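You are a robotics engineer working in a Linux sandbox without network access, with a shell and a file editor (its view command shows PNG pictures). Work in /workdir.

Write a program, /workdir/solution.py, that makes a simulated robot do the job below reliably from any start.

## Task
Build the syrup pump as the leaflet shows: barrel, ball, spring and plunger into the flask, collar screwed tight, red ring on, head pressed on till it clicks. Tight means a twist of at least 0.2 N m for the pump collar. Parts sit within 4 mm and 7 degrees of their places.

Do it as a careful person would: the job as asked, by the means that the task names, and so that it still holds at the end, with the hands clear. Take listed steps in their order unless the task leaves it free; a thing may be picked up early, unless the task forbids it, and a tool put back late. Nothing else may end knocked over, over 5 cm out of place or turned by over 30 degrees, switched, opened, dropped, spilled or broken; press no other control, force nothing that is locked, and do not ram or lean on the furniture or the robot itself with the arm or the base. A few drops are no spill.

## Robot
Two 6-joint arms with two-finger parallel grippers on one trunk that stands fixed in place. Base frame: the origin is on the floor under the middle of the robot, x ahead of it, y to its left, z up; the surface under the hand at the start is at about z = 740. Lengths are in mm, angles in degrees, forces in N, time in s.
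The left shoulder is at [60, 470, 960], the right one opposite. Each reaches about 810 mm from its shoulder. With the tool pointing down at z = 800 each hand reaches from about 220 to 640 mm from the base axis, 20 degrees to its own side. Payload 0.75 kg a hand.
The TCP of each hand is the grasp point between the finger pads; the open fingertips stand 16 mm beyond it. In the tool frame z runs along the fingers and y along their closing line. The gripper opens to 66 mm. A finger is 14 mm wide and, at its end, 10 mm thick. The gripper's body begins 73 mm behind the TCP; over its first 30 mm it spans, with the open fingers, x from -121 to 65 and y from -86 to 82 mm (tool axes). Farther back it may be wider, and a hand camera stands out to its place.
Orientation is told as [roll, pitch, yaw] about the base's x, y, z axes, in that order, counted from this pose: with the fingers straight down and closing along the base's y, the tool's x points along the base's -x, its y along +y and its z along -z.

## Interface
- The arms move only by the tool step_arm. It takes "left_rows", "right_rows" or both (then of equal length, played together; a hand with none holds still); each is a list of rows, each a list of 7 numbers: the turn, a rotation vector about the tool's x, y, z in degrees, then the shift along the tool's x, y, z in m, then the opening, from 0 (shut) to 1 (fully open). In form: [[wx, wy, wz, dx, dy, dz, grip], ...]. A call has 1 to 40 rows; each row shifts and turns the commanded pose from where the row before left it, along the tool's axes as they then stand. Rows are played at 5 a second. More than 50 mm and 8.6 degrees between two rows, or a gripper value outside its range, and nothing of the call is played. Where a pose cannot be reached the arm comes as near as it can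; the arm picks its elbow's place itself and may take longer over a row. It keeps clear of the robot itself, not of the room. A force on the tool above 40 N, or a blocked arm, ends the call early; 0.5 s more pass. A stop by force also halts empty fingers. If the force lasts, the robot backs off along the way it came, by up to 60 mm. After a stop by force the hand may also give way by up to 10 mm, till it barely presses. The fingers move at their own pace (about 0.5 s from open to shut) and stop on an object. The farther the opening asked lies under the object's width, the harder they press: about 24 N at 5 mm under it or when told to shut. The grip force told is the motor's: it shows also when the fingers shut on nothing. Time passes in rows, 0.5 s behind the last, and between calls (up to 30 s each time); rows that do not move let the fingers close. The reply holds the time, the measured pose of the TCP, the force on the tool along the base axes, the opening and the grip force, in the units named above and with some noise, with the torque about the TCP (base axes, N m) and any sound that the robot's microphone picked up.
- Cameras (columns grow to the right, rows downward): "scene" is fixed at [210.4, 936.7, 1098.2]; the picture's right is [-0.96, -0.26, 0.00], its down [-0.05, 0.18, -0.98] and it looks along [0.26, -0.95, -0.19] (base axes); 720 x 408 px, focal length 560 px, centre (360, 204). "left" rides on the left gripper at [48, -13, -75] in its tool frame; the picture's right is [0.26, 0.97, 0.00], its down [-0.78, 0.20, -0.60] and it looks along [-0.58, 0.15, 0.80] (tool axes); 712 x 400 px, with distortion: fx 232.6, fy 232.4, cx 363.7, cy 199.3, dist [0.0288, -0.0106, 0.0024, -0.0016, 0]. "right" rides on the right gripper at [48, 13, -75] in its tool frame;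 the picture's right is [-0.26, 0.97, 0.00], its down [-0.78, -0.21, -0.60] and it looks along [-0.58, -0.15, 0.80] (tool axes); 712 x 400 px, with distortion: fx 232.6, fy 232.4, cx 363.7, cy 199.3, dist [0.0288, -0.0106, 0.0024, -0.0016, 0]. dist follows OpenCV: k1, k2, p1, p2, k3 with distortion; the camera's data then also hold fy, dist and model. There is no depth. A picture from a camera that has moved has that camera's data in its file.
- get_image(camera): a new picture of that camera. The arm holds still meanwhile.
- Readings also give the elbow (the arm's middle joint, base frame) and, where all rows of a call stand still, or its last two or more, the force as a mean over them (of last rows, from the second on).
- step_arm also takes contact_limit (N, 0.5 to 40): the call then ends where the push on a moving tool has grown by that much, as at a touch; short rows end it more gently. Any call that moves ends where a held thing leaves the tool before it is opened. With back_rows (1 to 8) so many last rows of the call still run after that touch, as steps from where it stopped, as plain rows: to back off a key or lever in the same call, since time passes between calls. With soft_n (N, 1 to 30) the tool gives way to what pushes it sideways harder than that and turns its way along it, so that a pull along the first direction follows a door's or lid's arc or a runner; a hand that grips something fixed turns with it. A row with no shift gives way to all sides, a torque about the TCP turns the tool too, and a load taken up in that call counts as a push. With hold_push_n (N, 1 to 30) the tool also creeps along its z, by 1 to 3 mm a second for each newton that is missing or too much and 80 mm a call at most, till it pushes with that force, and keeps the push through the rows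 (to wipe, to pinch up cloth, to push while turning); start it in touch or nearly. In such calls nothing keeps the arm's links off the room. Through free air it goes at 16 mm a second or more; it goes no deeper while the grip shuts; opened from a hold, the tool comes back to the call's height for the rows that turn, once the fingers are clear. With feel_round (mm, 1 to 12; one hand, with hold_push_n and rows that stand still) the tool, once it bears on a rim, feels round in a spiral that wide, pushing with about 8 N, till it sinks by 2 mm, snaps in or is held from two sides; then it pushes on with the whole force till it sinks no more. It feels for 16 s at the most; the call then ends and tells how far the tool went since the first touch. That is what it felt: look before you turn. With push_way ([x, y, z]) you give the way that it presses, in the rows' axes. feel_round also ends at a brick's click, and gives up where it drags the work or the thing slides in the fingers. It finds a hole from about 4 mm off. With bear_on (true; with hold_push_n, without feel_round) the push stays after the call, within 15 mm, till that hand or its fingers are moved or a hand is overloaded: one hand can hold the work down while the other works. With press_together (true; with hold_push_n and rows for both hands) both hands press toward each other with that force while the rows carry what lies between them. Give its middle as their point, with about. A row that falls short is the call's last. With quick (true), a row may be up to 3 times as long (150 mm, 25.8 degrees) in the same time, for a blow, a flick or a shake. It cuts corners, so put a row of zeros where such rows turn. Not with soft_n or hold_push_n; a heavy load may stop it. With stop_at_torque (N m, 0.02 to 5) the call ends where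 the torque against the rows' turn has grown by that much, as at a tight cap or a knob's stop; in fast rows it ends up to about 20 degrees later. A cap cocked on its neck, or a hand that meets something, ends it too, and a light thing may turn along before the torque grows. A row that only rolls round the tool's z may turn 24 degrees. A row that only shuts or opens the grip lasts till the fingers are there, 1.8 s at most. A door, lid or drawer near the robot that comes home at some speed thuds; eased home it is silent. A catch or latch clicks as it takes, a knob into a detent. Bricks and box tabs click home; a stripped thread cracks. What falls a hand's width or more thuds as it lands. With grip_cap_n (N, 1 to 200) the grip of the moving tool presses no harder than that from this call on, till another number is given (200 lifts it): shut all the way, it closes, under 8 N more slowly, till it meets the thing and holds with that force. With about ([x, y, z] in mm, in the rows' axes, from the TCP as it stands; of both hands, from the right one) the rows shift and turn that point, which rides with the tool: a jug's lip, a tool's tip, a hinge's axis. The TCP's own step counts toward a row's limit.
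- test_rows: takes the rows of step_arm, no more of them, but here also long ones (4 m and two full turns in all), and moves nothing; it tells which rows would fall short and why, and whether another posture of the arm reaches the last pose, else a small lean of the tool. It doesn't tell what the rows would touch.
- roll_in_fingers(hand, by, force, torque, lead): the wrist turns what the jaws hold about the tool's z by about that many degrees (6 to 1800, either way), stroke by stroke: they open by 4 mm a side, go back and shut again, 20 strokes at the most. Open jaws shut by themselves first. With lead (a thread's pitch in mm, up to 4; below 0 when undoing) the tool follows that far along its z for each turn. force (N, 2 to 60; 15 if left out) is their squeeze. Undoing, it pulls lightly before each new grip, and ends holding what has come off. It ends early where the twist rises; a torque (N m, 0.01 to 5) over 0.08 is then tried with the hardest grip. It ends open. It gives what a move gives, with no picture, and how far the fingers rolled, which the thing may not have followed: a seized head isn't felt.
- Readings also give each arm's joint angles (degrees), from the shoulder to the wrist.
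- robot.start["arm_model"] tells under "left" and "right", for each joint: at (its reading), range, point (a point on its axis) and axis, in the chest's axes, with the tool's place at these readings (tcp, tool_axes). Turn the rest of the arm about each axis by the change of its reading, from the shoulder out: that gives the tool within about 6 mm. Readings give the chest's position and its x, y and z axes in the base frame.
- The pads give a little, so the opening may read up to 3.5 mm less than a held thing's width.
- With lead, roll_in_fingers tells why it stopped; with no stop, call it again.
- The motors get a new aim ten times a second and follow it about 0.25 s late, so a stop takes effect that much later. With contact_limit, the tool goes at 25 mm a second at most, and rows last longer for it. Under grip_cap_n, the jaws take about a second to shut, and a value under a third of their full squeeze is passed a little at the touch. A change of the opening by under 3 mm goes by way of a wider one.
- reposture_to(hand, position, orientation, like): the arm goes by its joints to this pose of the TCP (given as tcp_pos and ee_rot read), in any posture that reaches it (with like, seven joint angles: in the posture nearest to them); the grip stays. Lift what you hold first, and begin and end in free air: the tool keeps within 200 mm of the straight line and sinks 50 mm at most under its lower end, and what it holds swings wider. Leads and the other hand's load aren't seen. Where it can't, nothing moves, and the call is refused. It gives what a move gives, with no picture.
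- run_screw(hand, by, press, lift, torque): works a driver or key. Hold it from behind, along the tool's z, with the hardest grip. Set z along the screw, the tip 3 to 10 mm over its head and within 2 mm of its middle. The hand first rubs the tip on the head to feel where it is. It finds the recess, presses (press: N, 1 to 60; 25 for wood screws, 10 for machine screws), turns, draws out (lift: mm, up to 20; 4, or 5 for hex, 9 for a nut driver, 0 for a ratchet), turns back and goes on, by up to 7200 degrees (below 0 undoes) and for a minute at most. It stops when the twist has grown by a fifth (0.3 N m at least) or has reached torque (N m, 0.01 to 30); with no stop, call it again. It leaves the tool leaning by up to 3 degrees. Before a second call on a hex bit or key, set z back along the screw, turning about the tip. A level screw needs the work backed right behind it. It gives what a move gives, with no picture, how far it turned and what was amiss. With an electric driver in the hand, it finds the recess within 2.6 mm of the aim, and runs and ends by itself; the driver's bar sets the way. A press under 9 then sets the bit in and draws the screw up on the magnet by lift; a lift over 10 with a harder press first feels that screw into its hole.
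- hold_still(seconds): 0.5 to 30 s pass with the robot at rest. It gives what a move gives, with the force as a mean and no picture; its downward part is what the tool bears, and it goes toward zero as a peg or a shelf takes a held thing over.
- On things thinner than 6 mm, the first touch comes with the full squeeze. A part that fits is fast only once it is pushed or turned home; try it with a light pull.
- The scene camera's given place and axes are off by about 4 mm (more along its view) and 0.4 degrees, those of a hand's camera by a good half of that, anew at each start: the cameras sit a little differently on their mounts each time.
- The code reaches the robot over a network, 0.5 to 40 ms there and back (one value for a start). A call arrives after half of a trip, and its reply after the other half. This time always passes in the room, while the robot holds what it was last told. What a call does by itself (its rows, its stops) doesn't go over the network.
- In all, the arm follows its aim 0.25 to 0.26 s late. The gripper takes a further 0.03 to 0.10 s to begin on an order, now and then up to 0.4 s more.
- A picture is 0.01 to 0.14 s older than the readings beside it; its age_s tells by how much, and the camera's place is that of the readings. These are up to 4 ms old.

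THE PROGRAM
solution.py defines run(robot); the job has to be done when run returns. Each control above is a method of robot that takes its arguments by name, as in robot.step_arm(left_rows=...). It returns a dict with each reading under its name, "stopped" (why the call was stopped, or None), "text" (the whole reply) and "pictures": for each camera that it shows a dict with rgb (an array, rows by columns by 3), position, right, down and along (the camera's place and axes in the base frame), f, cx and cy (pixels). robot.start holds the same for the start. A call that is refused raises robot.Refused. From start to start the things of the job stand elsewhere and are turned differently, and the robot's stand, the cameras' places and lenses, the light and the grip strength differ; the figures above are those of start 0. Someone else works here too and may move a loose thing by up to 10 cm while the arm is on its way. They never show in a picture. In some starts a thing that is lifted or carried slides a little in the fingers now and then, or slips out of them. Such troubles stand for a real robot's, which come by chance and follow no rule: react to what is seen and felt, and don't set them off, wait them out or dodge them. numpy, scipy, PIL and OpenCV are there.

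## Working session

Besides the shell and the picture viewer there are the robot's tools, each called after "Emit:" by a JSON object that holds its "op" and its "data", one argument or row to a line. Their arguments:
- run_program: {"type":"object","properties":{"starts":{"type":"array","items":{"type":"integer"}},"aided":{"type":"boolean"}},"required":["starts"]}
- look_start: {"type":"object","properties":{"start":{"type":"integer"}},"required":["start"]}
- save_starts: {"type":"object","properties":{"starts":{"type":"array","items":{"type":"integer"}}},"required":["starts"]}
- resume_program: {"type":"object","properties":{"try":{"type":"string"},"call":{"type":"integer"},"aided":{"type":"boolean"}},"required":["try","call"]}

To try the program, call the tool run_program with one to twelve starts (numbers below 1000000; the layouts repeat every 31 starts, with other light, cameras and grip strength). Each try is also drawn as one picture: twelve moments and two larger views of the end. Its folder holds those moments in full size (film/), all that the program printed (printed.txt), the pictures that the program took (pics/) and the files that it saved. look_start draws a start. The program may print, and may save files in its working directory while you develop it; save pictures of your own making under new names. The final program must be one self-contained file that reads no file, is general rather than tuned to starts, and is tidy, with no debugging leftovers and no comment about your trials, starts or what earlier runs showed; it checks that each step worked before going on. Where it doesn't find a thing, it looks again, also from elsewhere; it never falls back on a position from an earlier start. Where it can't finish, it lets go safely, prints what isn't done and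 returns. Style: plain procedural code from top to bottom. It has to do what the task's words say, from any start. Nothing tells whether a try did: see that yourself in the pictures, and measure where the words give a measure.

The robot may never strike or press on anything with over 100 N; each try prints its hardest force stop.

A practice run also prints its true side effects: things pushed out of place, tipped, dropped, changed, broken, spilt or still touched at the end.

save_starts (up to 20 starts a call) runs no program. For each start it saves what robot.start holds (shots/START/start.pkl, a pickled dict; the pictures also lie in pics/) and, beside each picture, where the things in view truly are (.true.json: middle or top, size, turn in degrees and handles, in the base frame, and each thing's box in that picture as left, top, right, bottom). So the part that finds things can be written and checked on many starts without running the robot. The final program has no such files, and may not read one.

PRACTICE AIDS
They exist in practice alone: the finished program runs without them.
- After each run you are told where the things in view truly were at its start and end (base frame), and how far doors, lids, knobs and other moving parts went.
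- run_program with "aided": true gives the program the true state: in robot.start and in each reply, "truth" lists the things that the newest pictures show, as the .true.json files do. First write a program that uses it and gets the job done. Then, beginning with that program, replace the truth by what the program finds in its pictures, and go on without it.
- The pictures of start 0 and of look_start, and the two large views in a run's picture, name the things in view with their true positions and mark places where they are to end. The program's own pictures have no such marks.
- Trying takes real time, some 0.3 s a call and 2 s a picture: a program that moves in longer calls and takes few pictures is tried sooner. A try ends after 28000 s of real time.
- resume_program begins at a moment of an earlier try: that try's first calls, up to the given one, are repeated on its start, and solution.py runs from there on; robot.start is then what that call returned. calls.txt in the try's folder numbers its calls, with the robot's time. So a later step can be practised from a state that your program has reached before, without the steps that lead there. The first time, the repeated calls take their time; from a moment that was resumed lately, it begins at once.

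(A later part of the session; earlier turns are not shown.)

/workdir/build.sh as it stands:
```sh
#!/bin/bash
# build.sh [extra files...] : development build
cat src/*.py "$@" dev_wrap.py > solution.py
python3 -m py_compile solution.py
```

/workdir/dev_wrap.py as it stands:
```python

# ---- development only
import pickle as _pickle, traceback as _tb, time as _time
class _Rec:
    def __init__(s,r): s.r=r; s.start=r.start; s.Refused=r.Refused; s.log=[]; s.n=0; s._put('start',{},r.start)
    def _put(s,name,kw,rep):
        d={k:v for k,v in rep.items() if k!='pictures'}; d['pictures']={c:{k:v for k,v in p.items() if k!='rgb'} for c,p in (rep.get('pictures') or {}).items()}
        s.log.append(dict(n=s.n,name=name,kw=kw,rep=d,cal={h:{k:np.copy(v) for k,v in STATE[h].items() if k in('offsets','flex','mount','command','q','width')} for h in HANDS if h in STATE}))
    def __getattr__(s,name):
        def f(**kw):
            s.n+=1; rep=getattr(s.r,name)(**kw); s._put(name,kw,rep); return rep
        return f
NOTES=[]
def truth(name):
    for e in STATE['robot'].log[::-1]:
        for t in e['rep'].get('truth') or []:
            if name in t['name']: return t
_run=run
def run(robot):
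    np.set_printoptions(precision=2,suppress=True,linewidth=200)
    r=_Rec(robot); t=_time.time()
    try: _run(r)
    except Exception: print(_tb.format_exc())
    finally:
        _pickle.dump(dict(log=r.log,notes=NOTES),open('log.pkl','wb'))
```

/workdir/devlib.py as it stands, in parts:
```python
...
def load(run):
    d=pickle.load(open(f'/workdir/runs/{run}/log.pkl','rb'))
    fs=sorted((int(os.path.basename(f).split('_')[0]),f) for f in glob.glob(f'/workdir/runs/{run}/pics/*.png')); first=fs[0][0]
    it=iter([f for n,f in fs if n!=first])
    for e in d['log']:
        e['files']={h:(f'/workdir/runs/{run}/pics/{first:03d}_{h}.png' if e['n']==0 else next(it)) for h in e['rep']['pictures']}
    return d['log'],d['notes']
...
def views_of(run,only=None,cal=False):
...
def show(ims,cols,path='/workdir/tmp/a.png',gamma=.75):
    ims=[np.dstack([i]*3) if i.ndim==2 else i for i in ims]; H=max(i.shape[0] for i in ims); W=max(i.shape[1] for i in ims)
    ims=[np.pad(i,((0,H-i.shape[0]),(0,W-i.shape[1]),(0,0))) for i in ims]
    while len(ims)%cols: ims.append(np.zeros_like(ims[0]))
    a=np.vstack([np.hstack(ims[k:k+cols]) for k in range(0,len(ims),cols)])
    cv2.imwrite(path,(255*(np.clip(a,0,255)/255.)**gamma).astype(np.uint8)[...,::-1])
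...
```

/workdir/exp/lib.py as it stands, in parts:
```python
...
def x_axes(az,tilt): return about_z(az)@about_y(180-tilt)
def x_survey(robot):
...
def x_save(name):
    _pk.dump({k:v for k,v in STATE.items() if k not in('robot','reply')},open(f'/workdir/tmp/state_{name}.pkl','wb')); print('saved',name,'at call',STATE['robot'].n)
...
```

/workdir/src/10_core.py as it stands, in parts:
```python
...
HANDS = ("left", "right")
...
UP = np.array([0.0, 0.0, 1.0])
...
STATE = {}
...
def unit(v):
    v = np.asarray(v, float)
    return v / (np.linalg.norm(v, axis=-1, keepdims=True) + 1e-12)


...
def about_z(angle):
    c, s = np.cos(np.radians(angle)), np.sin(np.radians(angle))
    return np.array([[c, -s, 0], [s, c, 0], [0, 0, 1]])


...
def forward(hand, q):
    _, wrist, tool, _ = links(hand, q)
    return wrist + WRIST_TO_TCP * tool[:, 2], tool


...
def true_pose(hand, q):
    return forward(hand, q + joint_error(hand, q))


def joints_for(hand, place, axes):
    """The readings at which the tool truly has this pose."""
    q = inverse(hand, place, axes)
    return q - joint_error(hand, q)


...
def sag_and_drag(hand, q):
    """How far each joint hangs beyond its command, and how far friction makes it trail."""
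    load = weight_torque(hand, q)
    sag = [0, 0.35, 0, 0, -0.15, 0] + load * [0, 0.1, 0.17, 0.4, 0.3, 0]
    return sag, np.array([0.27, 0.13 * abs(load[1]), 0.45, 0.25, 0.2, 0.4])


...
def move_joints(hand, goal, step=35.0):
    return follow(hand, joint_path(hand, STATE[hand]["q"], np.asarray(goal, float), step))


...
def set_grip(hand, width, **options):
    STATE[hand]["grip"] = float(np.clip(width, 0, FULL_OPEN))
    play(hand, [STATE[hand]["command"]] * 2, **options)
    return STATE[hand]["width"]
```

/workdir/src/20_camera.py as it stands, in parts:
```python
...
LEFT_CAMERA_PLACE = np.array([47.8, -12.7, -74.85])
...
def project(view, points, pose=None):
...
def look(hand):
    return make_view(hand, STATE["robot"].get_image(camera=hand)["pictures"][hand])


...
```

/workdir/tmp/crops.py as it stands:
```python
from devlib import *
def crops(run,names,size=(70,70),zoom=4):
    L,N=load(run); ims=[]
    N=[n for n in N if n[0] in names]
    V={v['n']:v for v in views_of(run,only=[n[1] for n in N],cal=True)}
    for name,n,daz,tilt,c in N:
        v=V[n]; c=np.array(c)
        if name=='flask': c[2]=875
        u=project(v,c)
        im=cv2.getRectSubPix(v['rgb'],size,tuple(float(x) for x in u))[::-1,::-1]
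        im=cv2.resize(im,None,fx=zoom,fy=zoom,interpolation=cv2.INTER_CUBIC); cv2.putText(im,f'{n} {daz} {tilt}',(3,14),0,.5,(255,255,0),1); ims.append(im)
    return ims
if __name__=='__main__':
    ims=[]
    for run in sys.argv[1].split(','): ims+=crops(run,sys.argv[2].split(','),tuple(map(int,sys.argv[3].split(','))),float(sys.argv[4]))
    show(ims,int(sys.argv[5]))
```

View /workdir/tmp/b.png

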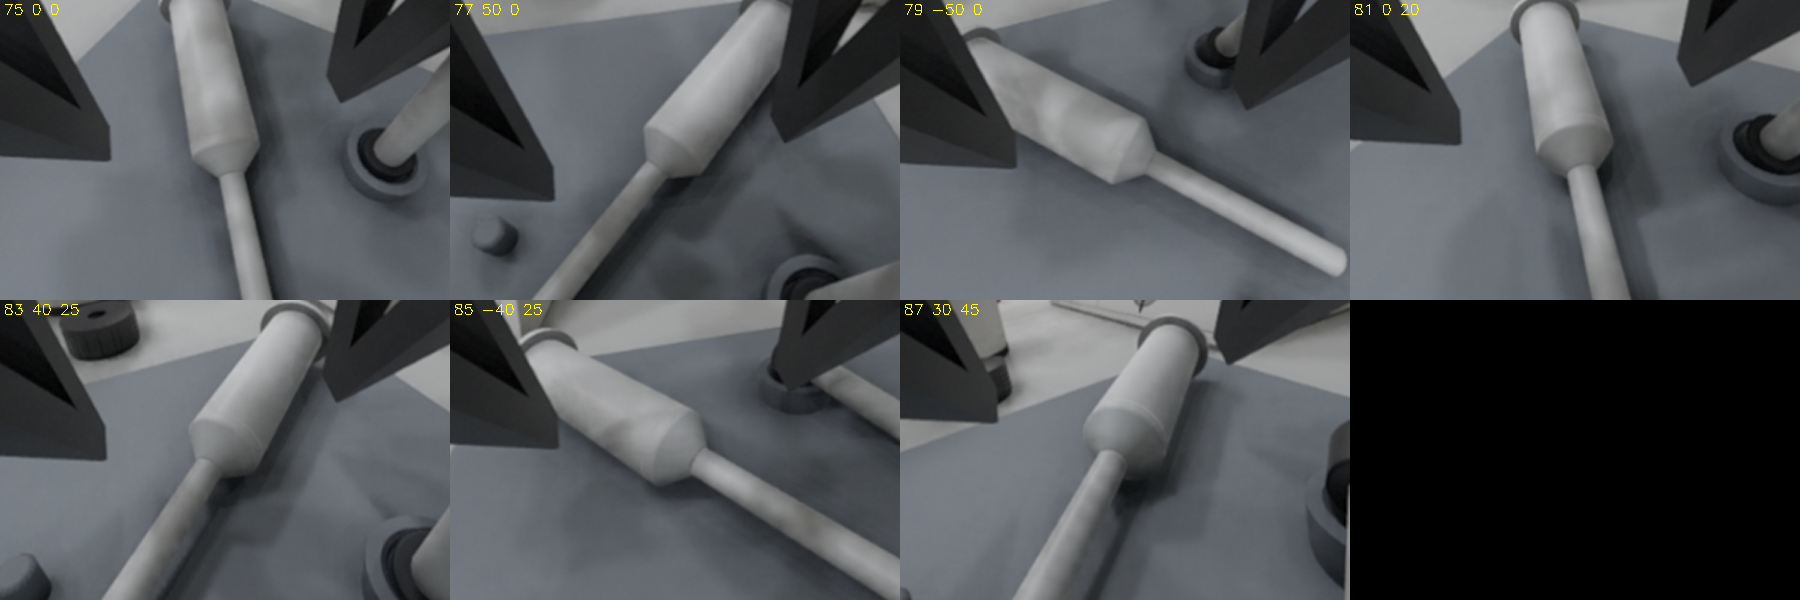

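View /workdir/tmp/a.png

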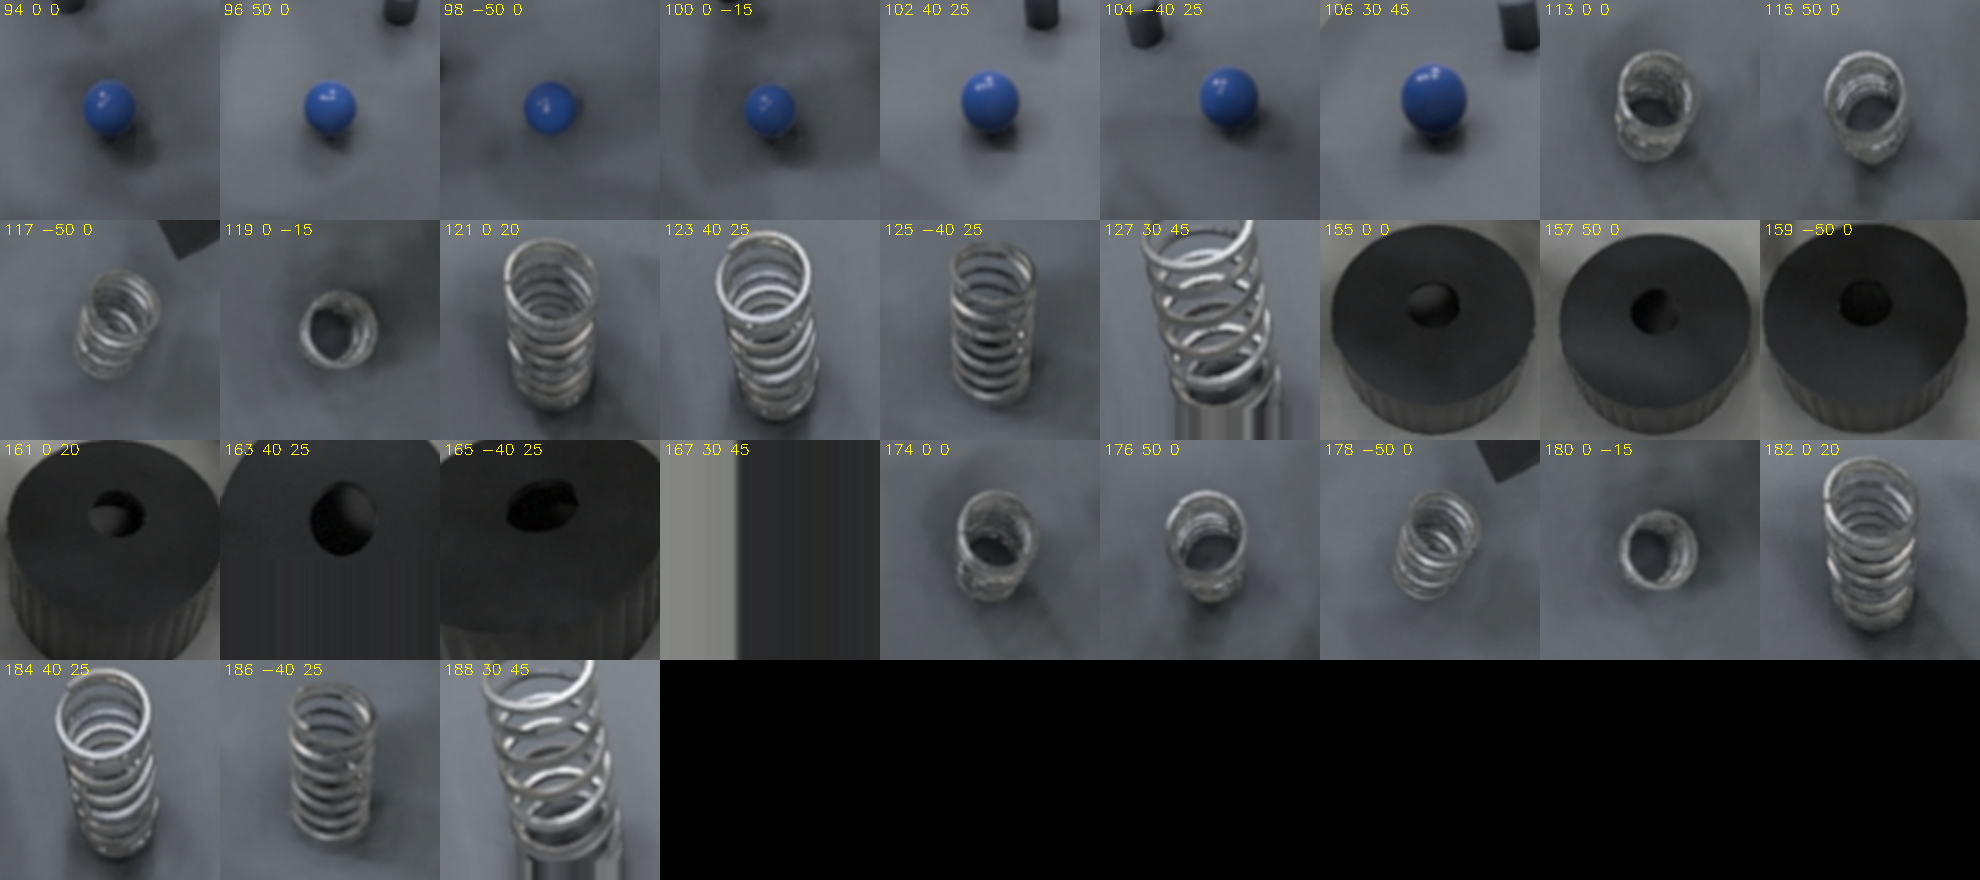

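```bash
cd /workdir && sed -i "s/if name in t\['name'\]: return t/if name==t['name'].split()[-1]: return t/" dev_wrap.py; ./py tmp/crops.py 008_start26,008_start28 head 260,200 1.4 5; cp tmp/a.png tmp/b.png; ./py tmp/crops.py 008_start26,008_start28 plunger 240,260 1.3 6
```

```text
(no output)
```

View /workdir/tmp/b.png

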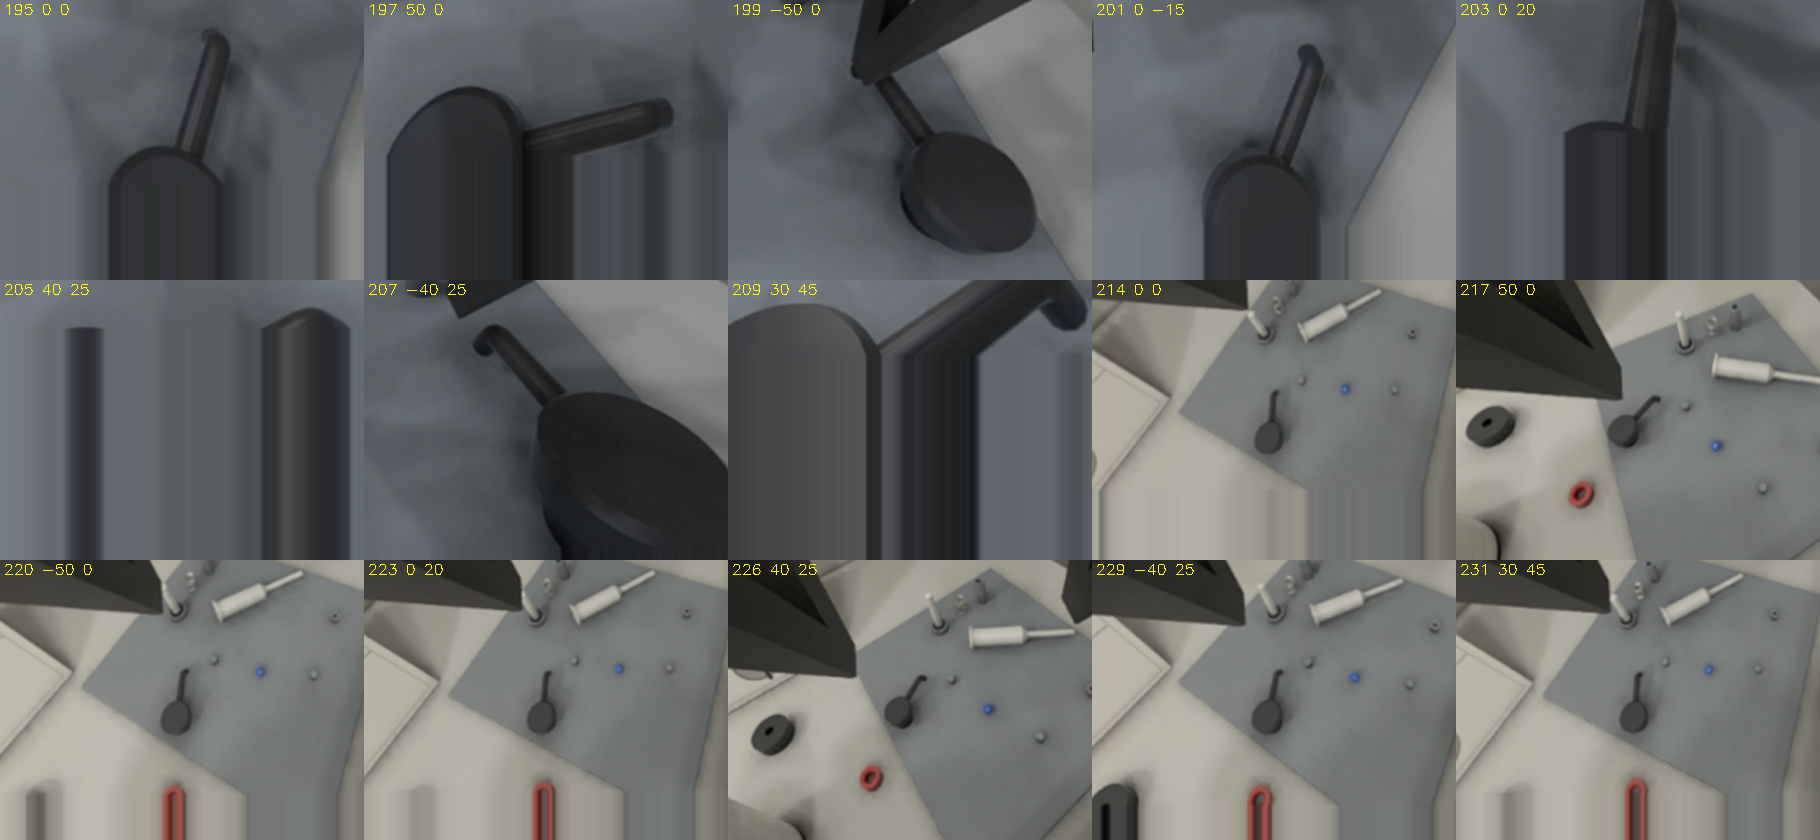

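View /workdir/tmp/a.png

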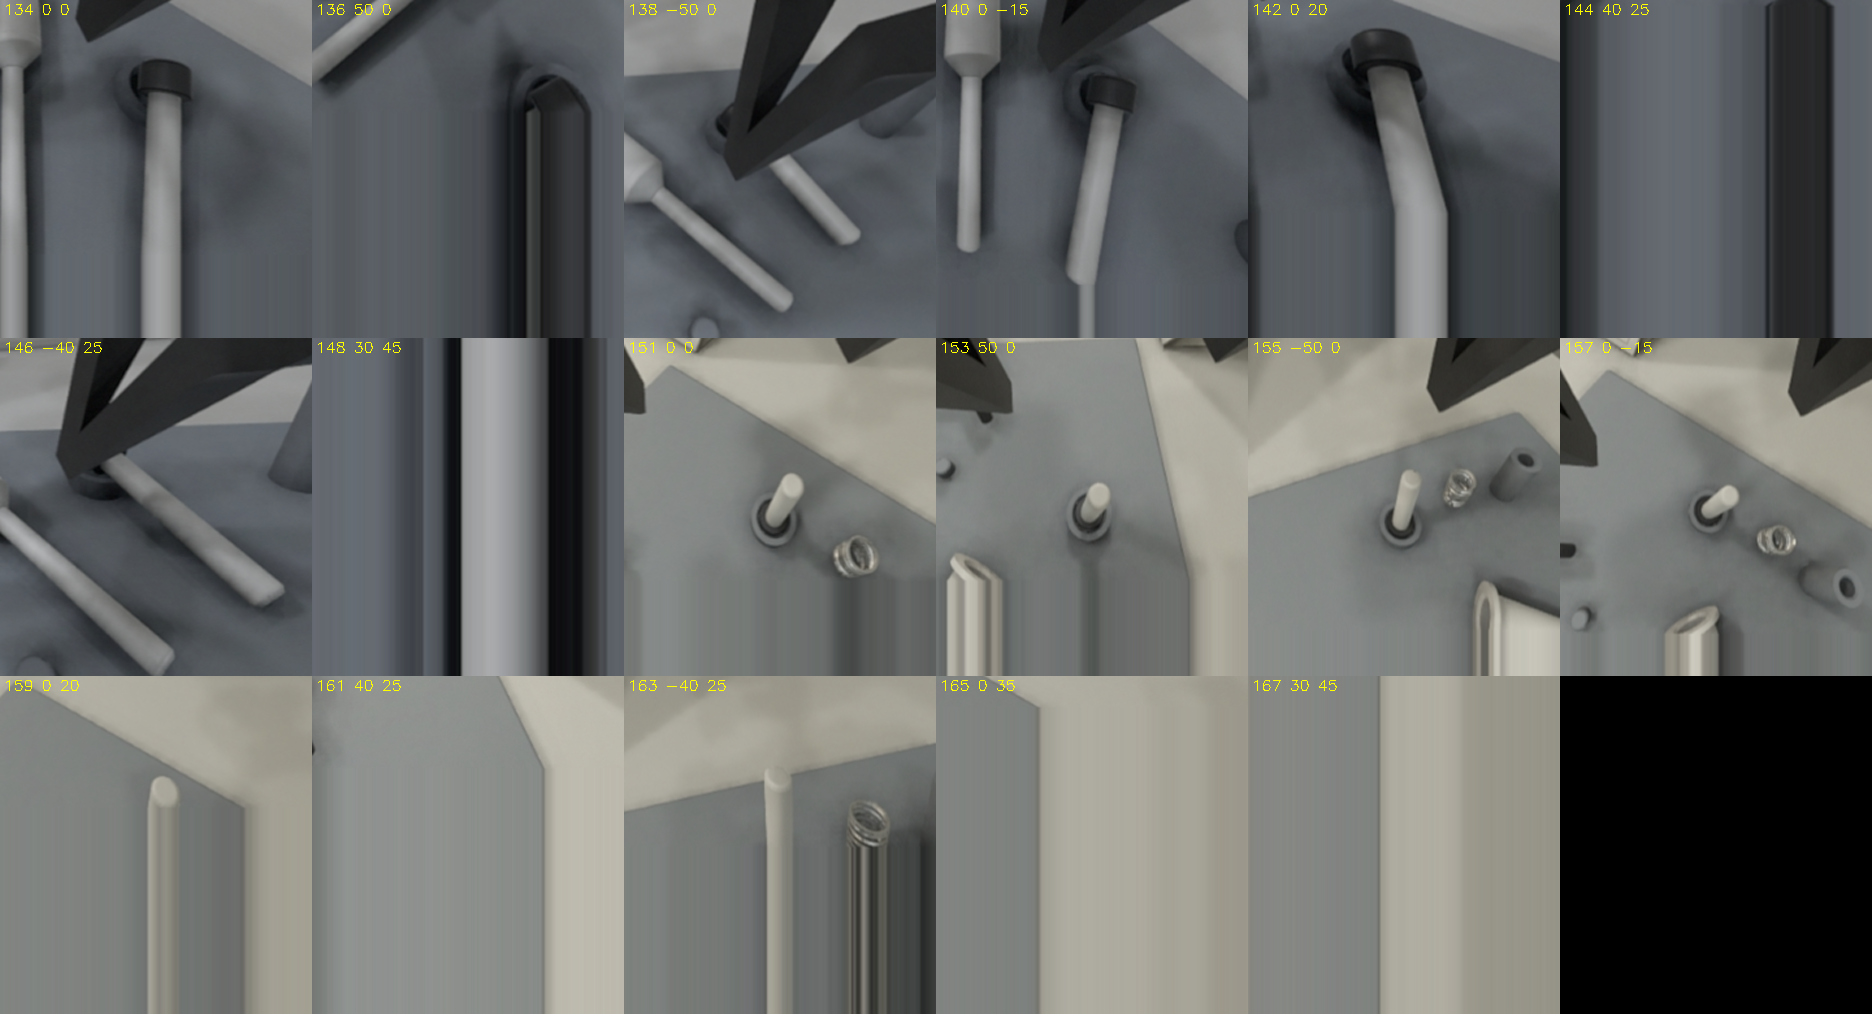

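```bash
cd /workdir && cat > tmp/t.py <<'E'
from devlib import *
for run in('008_start26','008_start28'):
    L,N=load(run); last={h:0 for h in HANDS}; cnt=0
    for e,f in zip(L,L[1:]):
        if e['name']!='step_arm': continue
        h='left' if 'left_rows' in e['kw'] else 'right'
        c=f['cal'][h]; d=np.linalg.norm(forward(h,c['q'])[0]-forward(h,e['cal'][h]['command']+sag_and_drag(h,c['q'])[0])[0])
        if d>last[h]+12 and len(e['kw'][h+'_rows'])<40:
            cnt+=1
            if cnt<4: print(run,e['n'],h,round(d),c['q'],e['cal'][h]['command'],e['rep']['stopped'],'\n   ',[l for l in e['rep']['text'].split('\n') if not l.startswith(('left_','right_','chest','time'))], list(e['rep'].keys()) if cnt==1 else '')
        last[h]=d
E
./py tmp/t.py | cut -c1-1500
```

```text
008_start26 107 right 21 [  33.35    6.16  121.7    76.73   58.63 -148.45] [  35.4    -3.05  131.59   90.39   41.42 -147.51] None 
    ["right joints allow a turn about the tool's z of: [320.0, -20.0]"] ['stopped', 'text', 'time', 'left_tcp_pos', 'left_ee_rot', 'left_ft_force', 'left_torque', 'left_grip_width', 'left_gripper_force', 'left_joint angles', 'left_elbow', 'right_tcp_pos', 'right_ee_rot', 'right_ft_force', 'right_torque', 'right_grip_width', 'right_gripper_force', 'right_joint angles', 'right_elbow', "right joints allow a turn about the tool's z of", 'chest position', 'chest axes', 'truth', 'pictures']
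008_start26 108 right 78 [20.15  1.89 96.95  0.51 81.36  0.17] [ 17.73 -13.2  110.91  -0.26  81.33  18.4 ] None 
    ["right joints allow a turn about the tool's z of: [170.0, -170.0]"] 
008_start26 129 right 78 [20.33  1.83 96.81  0.31 81.56  0.49] [ 17.73 -13.2  110.91  -0.26  81.33  18.4 ] None 
    ["right joints allow a turn about the tool's z of: [170.0, -170.0]"] 
008_start28 90 right 40 [ 49.94   9.38 111.83 -59.01  41.32  93.49] [  40.57   -3.33  130.72 -167.64    6.44  176.  ] None 
    ["right joints allow a turn about the tool's z of: [80.0, -270.0]"] ['stopped', 'text', 'time', 'left_tcp_pos', 'left_ee_rot', 'left_ft_force', 'left_torque', 'left_grip_width', 'left_gripper_force', 'left_joint angles', 'left_elbow', 'right_tcp_pos', 'right_ee_rot', 'right_ft_force', 'right_torque', 'right_grip_width', 'right_gripper_force', 'right_joint angles', 'right_elbow', "right joints allow a turn about the tool's z of", 'chest position', 'chest axes', 'truth', 'pictures']
008_start28 91 right 101 [ 35.02  -9.76 104.08   3.46  95.94  70.97] [ 17.73 -13.2  111.8    0.24  81.33  17.6 ] None 
    ["right joints allow a turn about the tool's z of: [100.0, -240.0]"] 
008_start28 95 right 240 [ 38.81  60.98  15.29  -6.44 104.58  48.8 ] [53.44 33.13 93.7  -0.26 50.89  1.28] None 
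    ['right hand out of reach, approached as far as the arm can: row 5 (row 5: the arm is stretched; short by 17.0 mm and 6.0 degrees)', "right joints allow a turn about the tool's z of: [120.0, -220.0]"] 
```

```bash
cd /workdir && cat > exp/e2.py <<'E'
def run(robot):
    x_survey(robot); x_save('s13')
    z=unit([0.15,1,0.1]); x=unit(np.cross(np.cross(z,UP),z)); R=np.column_stack([x,np.cross(z,x),z])
    R=R@about_z(180)
    q=joints_for('right',np.array([400,-130,1000.]),R); print(q)
    set_grip('right',0); move_joints('right',q); print(STATE['right']['q'])
    for k,az in enumerate((-135,-90,-45,0,45,90)):
        q=joints_for('left',np.array([450,170,960.]),x_axes(az,0)); move_joints('left',q); look('right'); NOTES.append((robot.n,STATE['left']['q'].copy(),66))
    set_grip('left',0); look('right'); NOTES.append((robot.n,STATE['left']['q'].copy(),0))
    move_joints('left',joints_for('left',np.array([450,170,960.]),x_axes(0,0))); look('right'); NOTES.append((robot.n,STATE['left']['q'].copy(),0))
    set_grip('left',66)
    move_joints('left',joints_for('left',np.array([430,100,1080.]),x_axes(-90,70))); look('right'); NOTES.append((robot.n,STATE['left']['q'].copy(),66))
E
./build.sh exp/lib.py exp/e2.py
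```

```text
(no output)
```

Emit:
{"op": "run_program", "data": {
  "starts": [13],
  "aided": true
}}

```text
start 13: the program ran to its end; ended at 100 s after 69 calls; force stops 0; side effects: none; picture: runs/009_start13/film.png
truly, at the start (base frame, mm): syrup flask middle [351.0, 191.0, 815.0], turned 98.0 degrees; pump barrel middle [508.0, 83.0, 752.0], turned -135.0 degrees; valve ball middle [381.0, -123.0, 754.0], turned -63.0 degrees; pump spring middle [459.0, -25.0, 763.0], turned -12.0 degrees; pump plunger middle [480.0, -80.0, 785.0], turned -90.0 degrees; portion ring middle [436.0, 138.0, 746.0], turned -73.0 degrees; pump collar middle [325.0, -171.0, 758.0], turned 26.0 degrees; pump head middle [551.0, -228.0, 754.0], turned 113.0 degrees; pump parts board middle [375.0, -85.0, 766.0], turned -90.0 degrees; pump leaflet middle [660.0, 180.0, 873.0], turned -90.0 degrees
truly, at the end (base frame, mm): syrup flask middle [351.0, 191.0, 815.0], turned 98.0 degrees; pump barrel middle [508.0, 83.0, 752.0], turned -135.0 degrees; pump spring middle [459.0, -25.0, 763.0], turned -12.0 degrees; pump plunger middle [480.0, -80.0, 785.0], turned -90.0 degrees; portion ring middle [436.0, 138.0, 746.0], turned -73.0 degrees; pump collar middle [325.0, -171.0, 758.0], turned 26.0 degrees; pump head middle [551.0, -228.0, 754.0], turned 113.0 degrees; pump parts board middle [375.0, -85.0, 766.0], turned -90.0 degrees; pump leaflet middle [660.0, 180.0, 873.0], turned -90.0 degrees
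cal 0.31137083810486 [380.75 -76.54   0.93]
saved s13 at call 48
[  24.38   20.64  122.92  118.65   78.04 -147.91]
[  24.38   20.68  123.03  118.61   77.85 -147.82]
```

```bash
cd /workdir && cat > tmp/hand.py <<'E'
from devlib import *
run='009_start13'; L,N=load(run)
V={v['n']:v for v in views_of(run,only=[n[0] for n in N],cal=True)}
BOX=eval(sys.argv[1]) if len(sys.argv)>1 else [[-121,65,-86,82,-103,-73]]
ims=[]
for n,q,w in N:
    v=V[n]; p,R=true_pose('left',q); u=project(v,p+R@[-20,0,-90]); S=3.
    o=u-[100,80]; im=cv2.resize(cv2.getRectSubPix(v['rgb'],(200,160),tuple(float(x) for x in u)),None,fx=S,fy=S,interpolation=cv2.INTER_CUBIC)
    im=255*(np.clip(im,0,255)/255)**.7
    for b in BOX:
        c=np.array([[x,y,z] for x in b[:2] for y in b[2:4] for z in b[4:]],float); P=(project(v,p+c@R.T)-o)*S
        for i in range(8):
            for k in(1,2,4):
                if not i&k: cv2.line(im,tuple(P[i].astype(int).tolist()),tuple(P[i|k].astype(int).tolist()),(0,255,0),1)
    cv2.circle(im,tuple(((project(v,p)-o)*S).astype(int).tolist()),3,(255,0,0),-1)
    cv2.circle(im,tuple(((project(v,p+R@LEFT_CAMERA_PLACE)-o)*S).astype(int).tolist()),3,(0,0,255),-1)
    ims.append(im)
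show(ims,3)
E
./py tmp/hand.py
```

```text
(no output)
```

View /workdir/tmp/a.png

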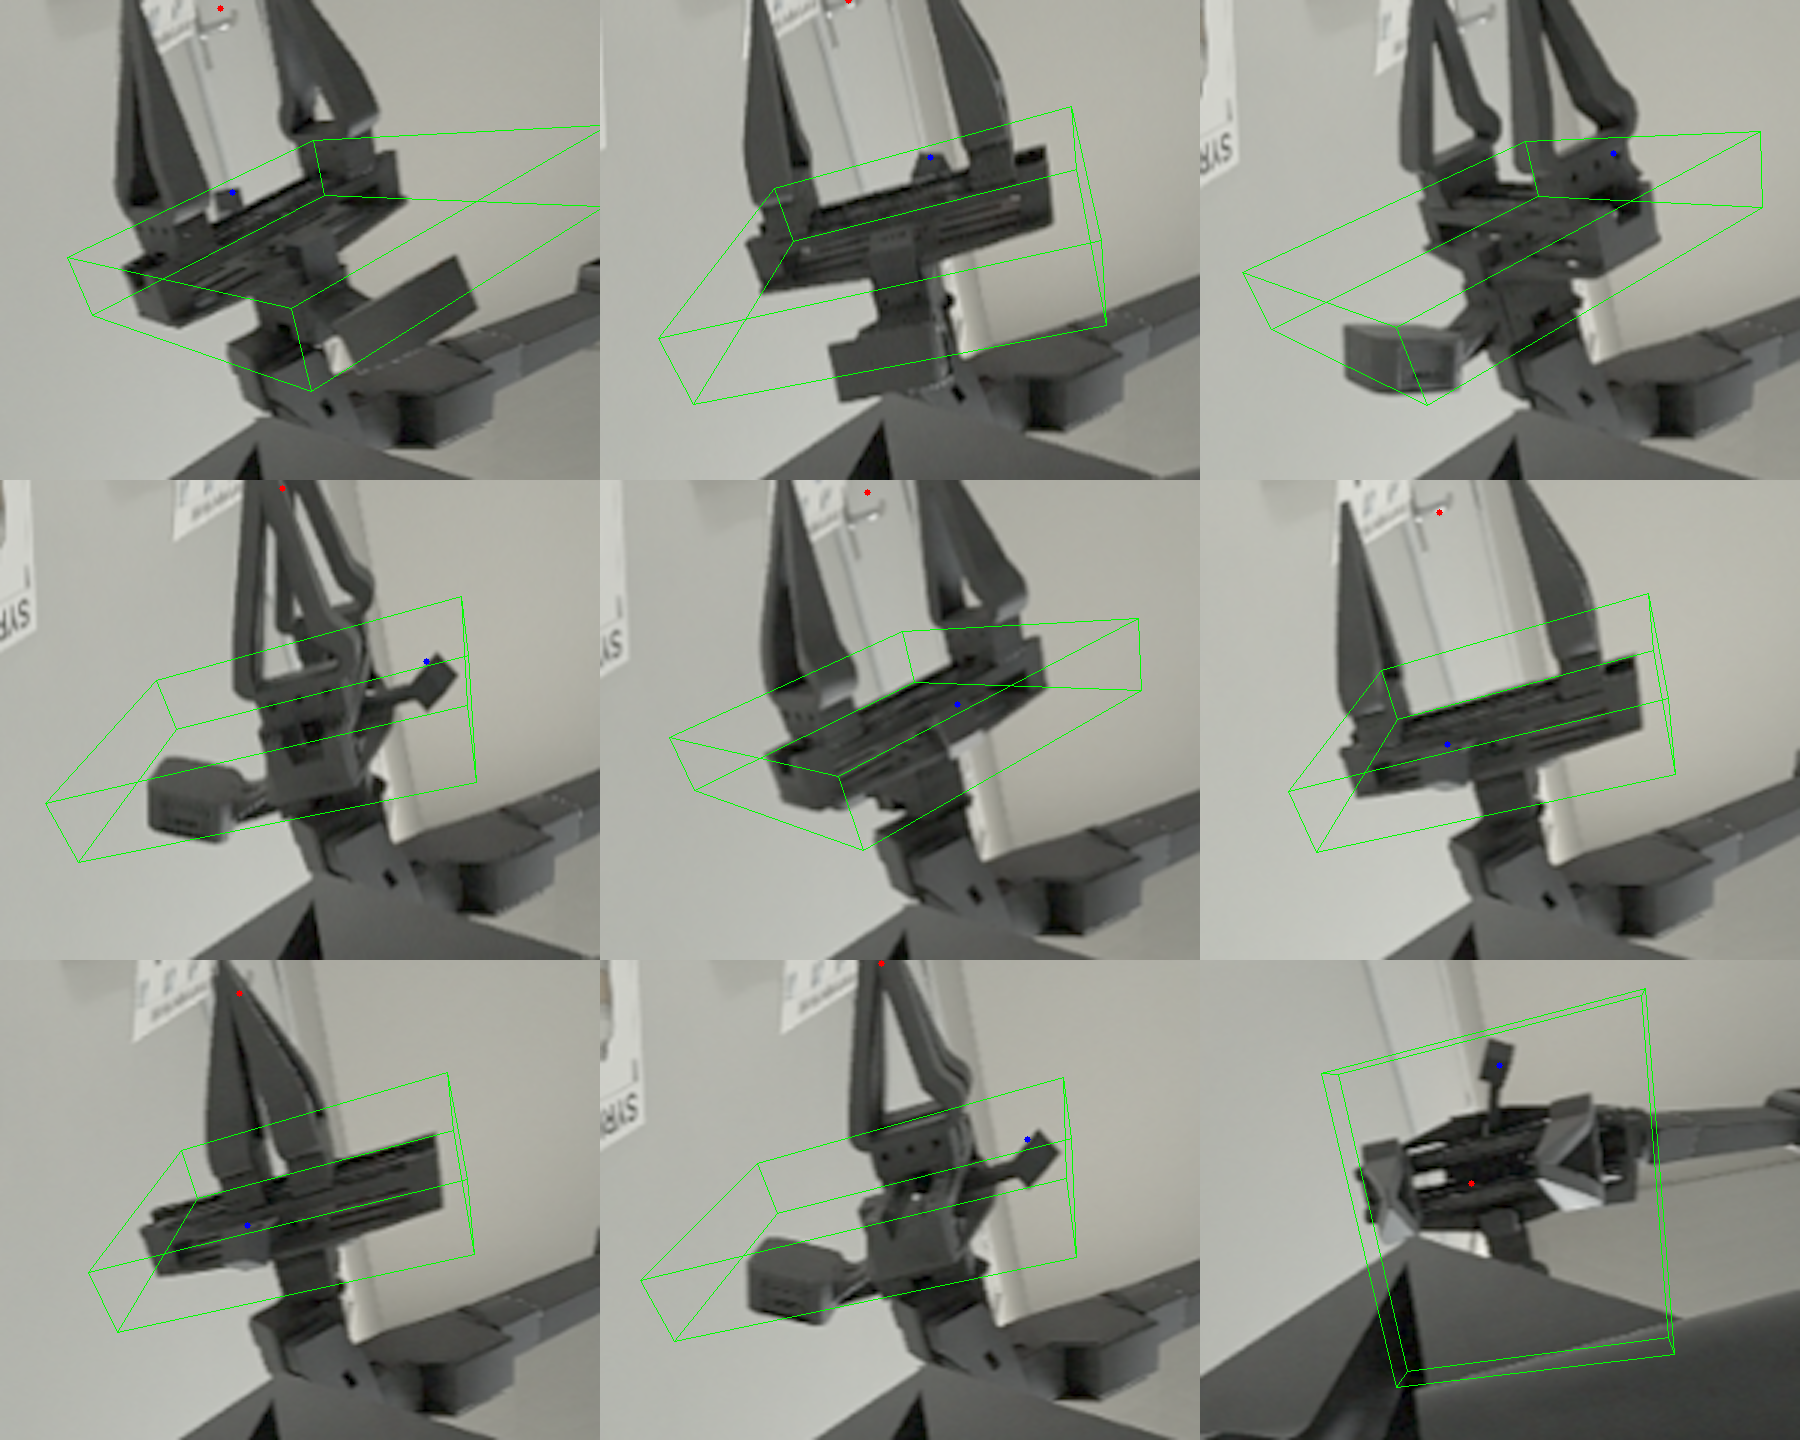

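```bash
cd /workdir && ./py tmp/hand.py "[[-30,27,-86,82,-108,-73],[42,65,-25,-3,-95,-72],[-121,-72,-33,33,-135,-90],[-30,30,-30,30,-215,-105]]"
```

```text
(no output)
```

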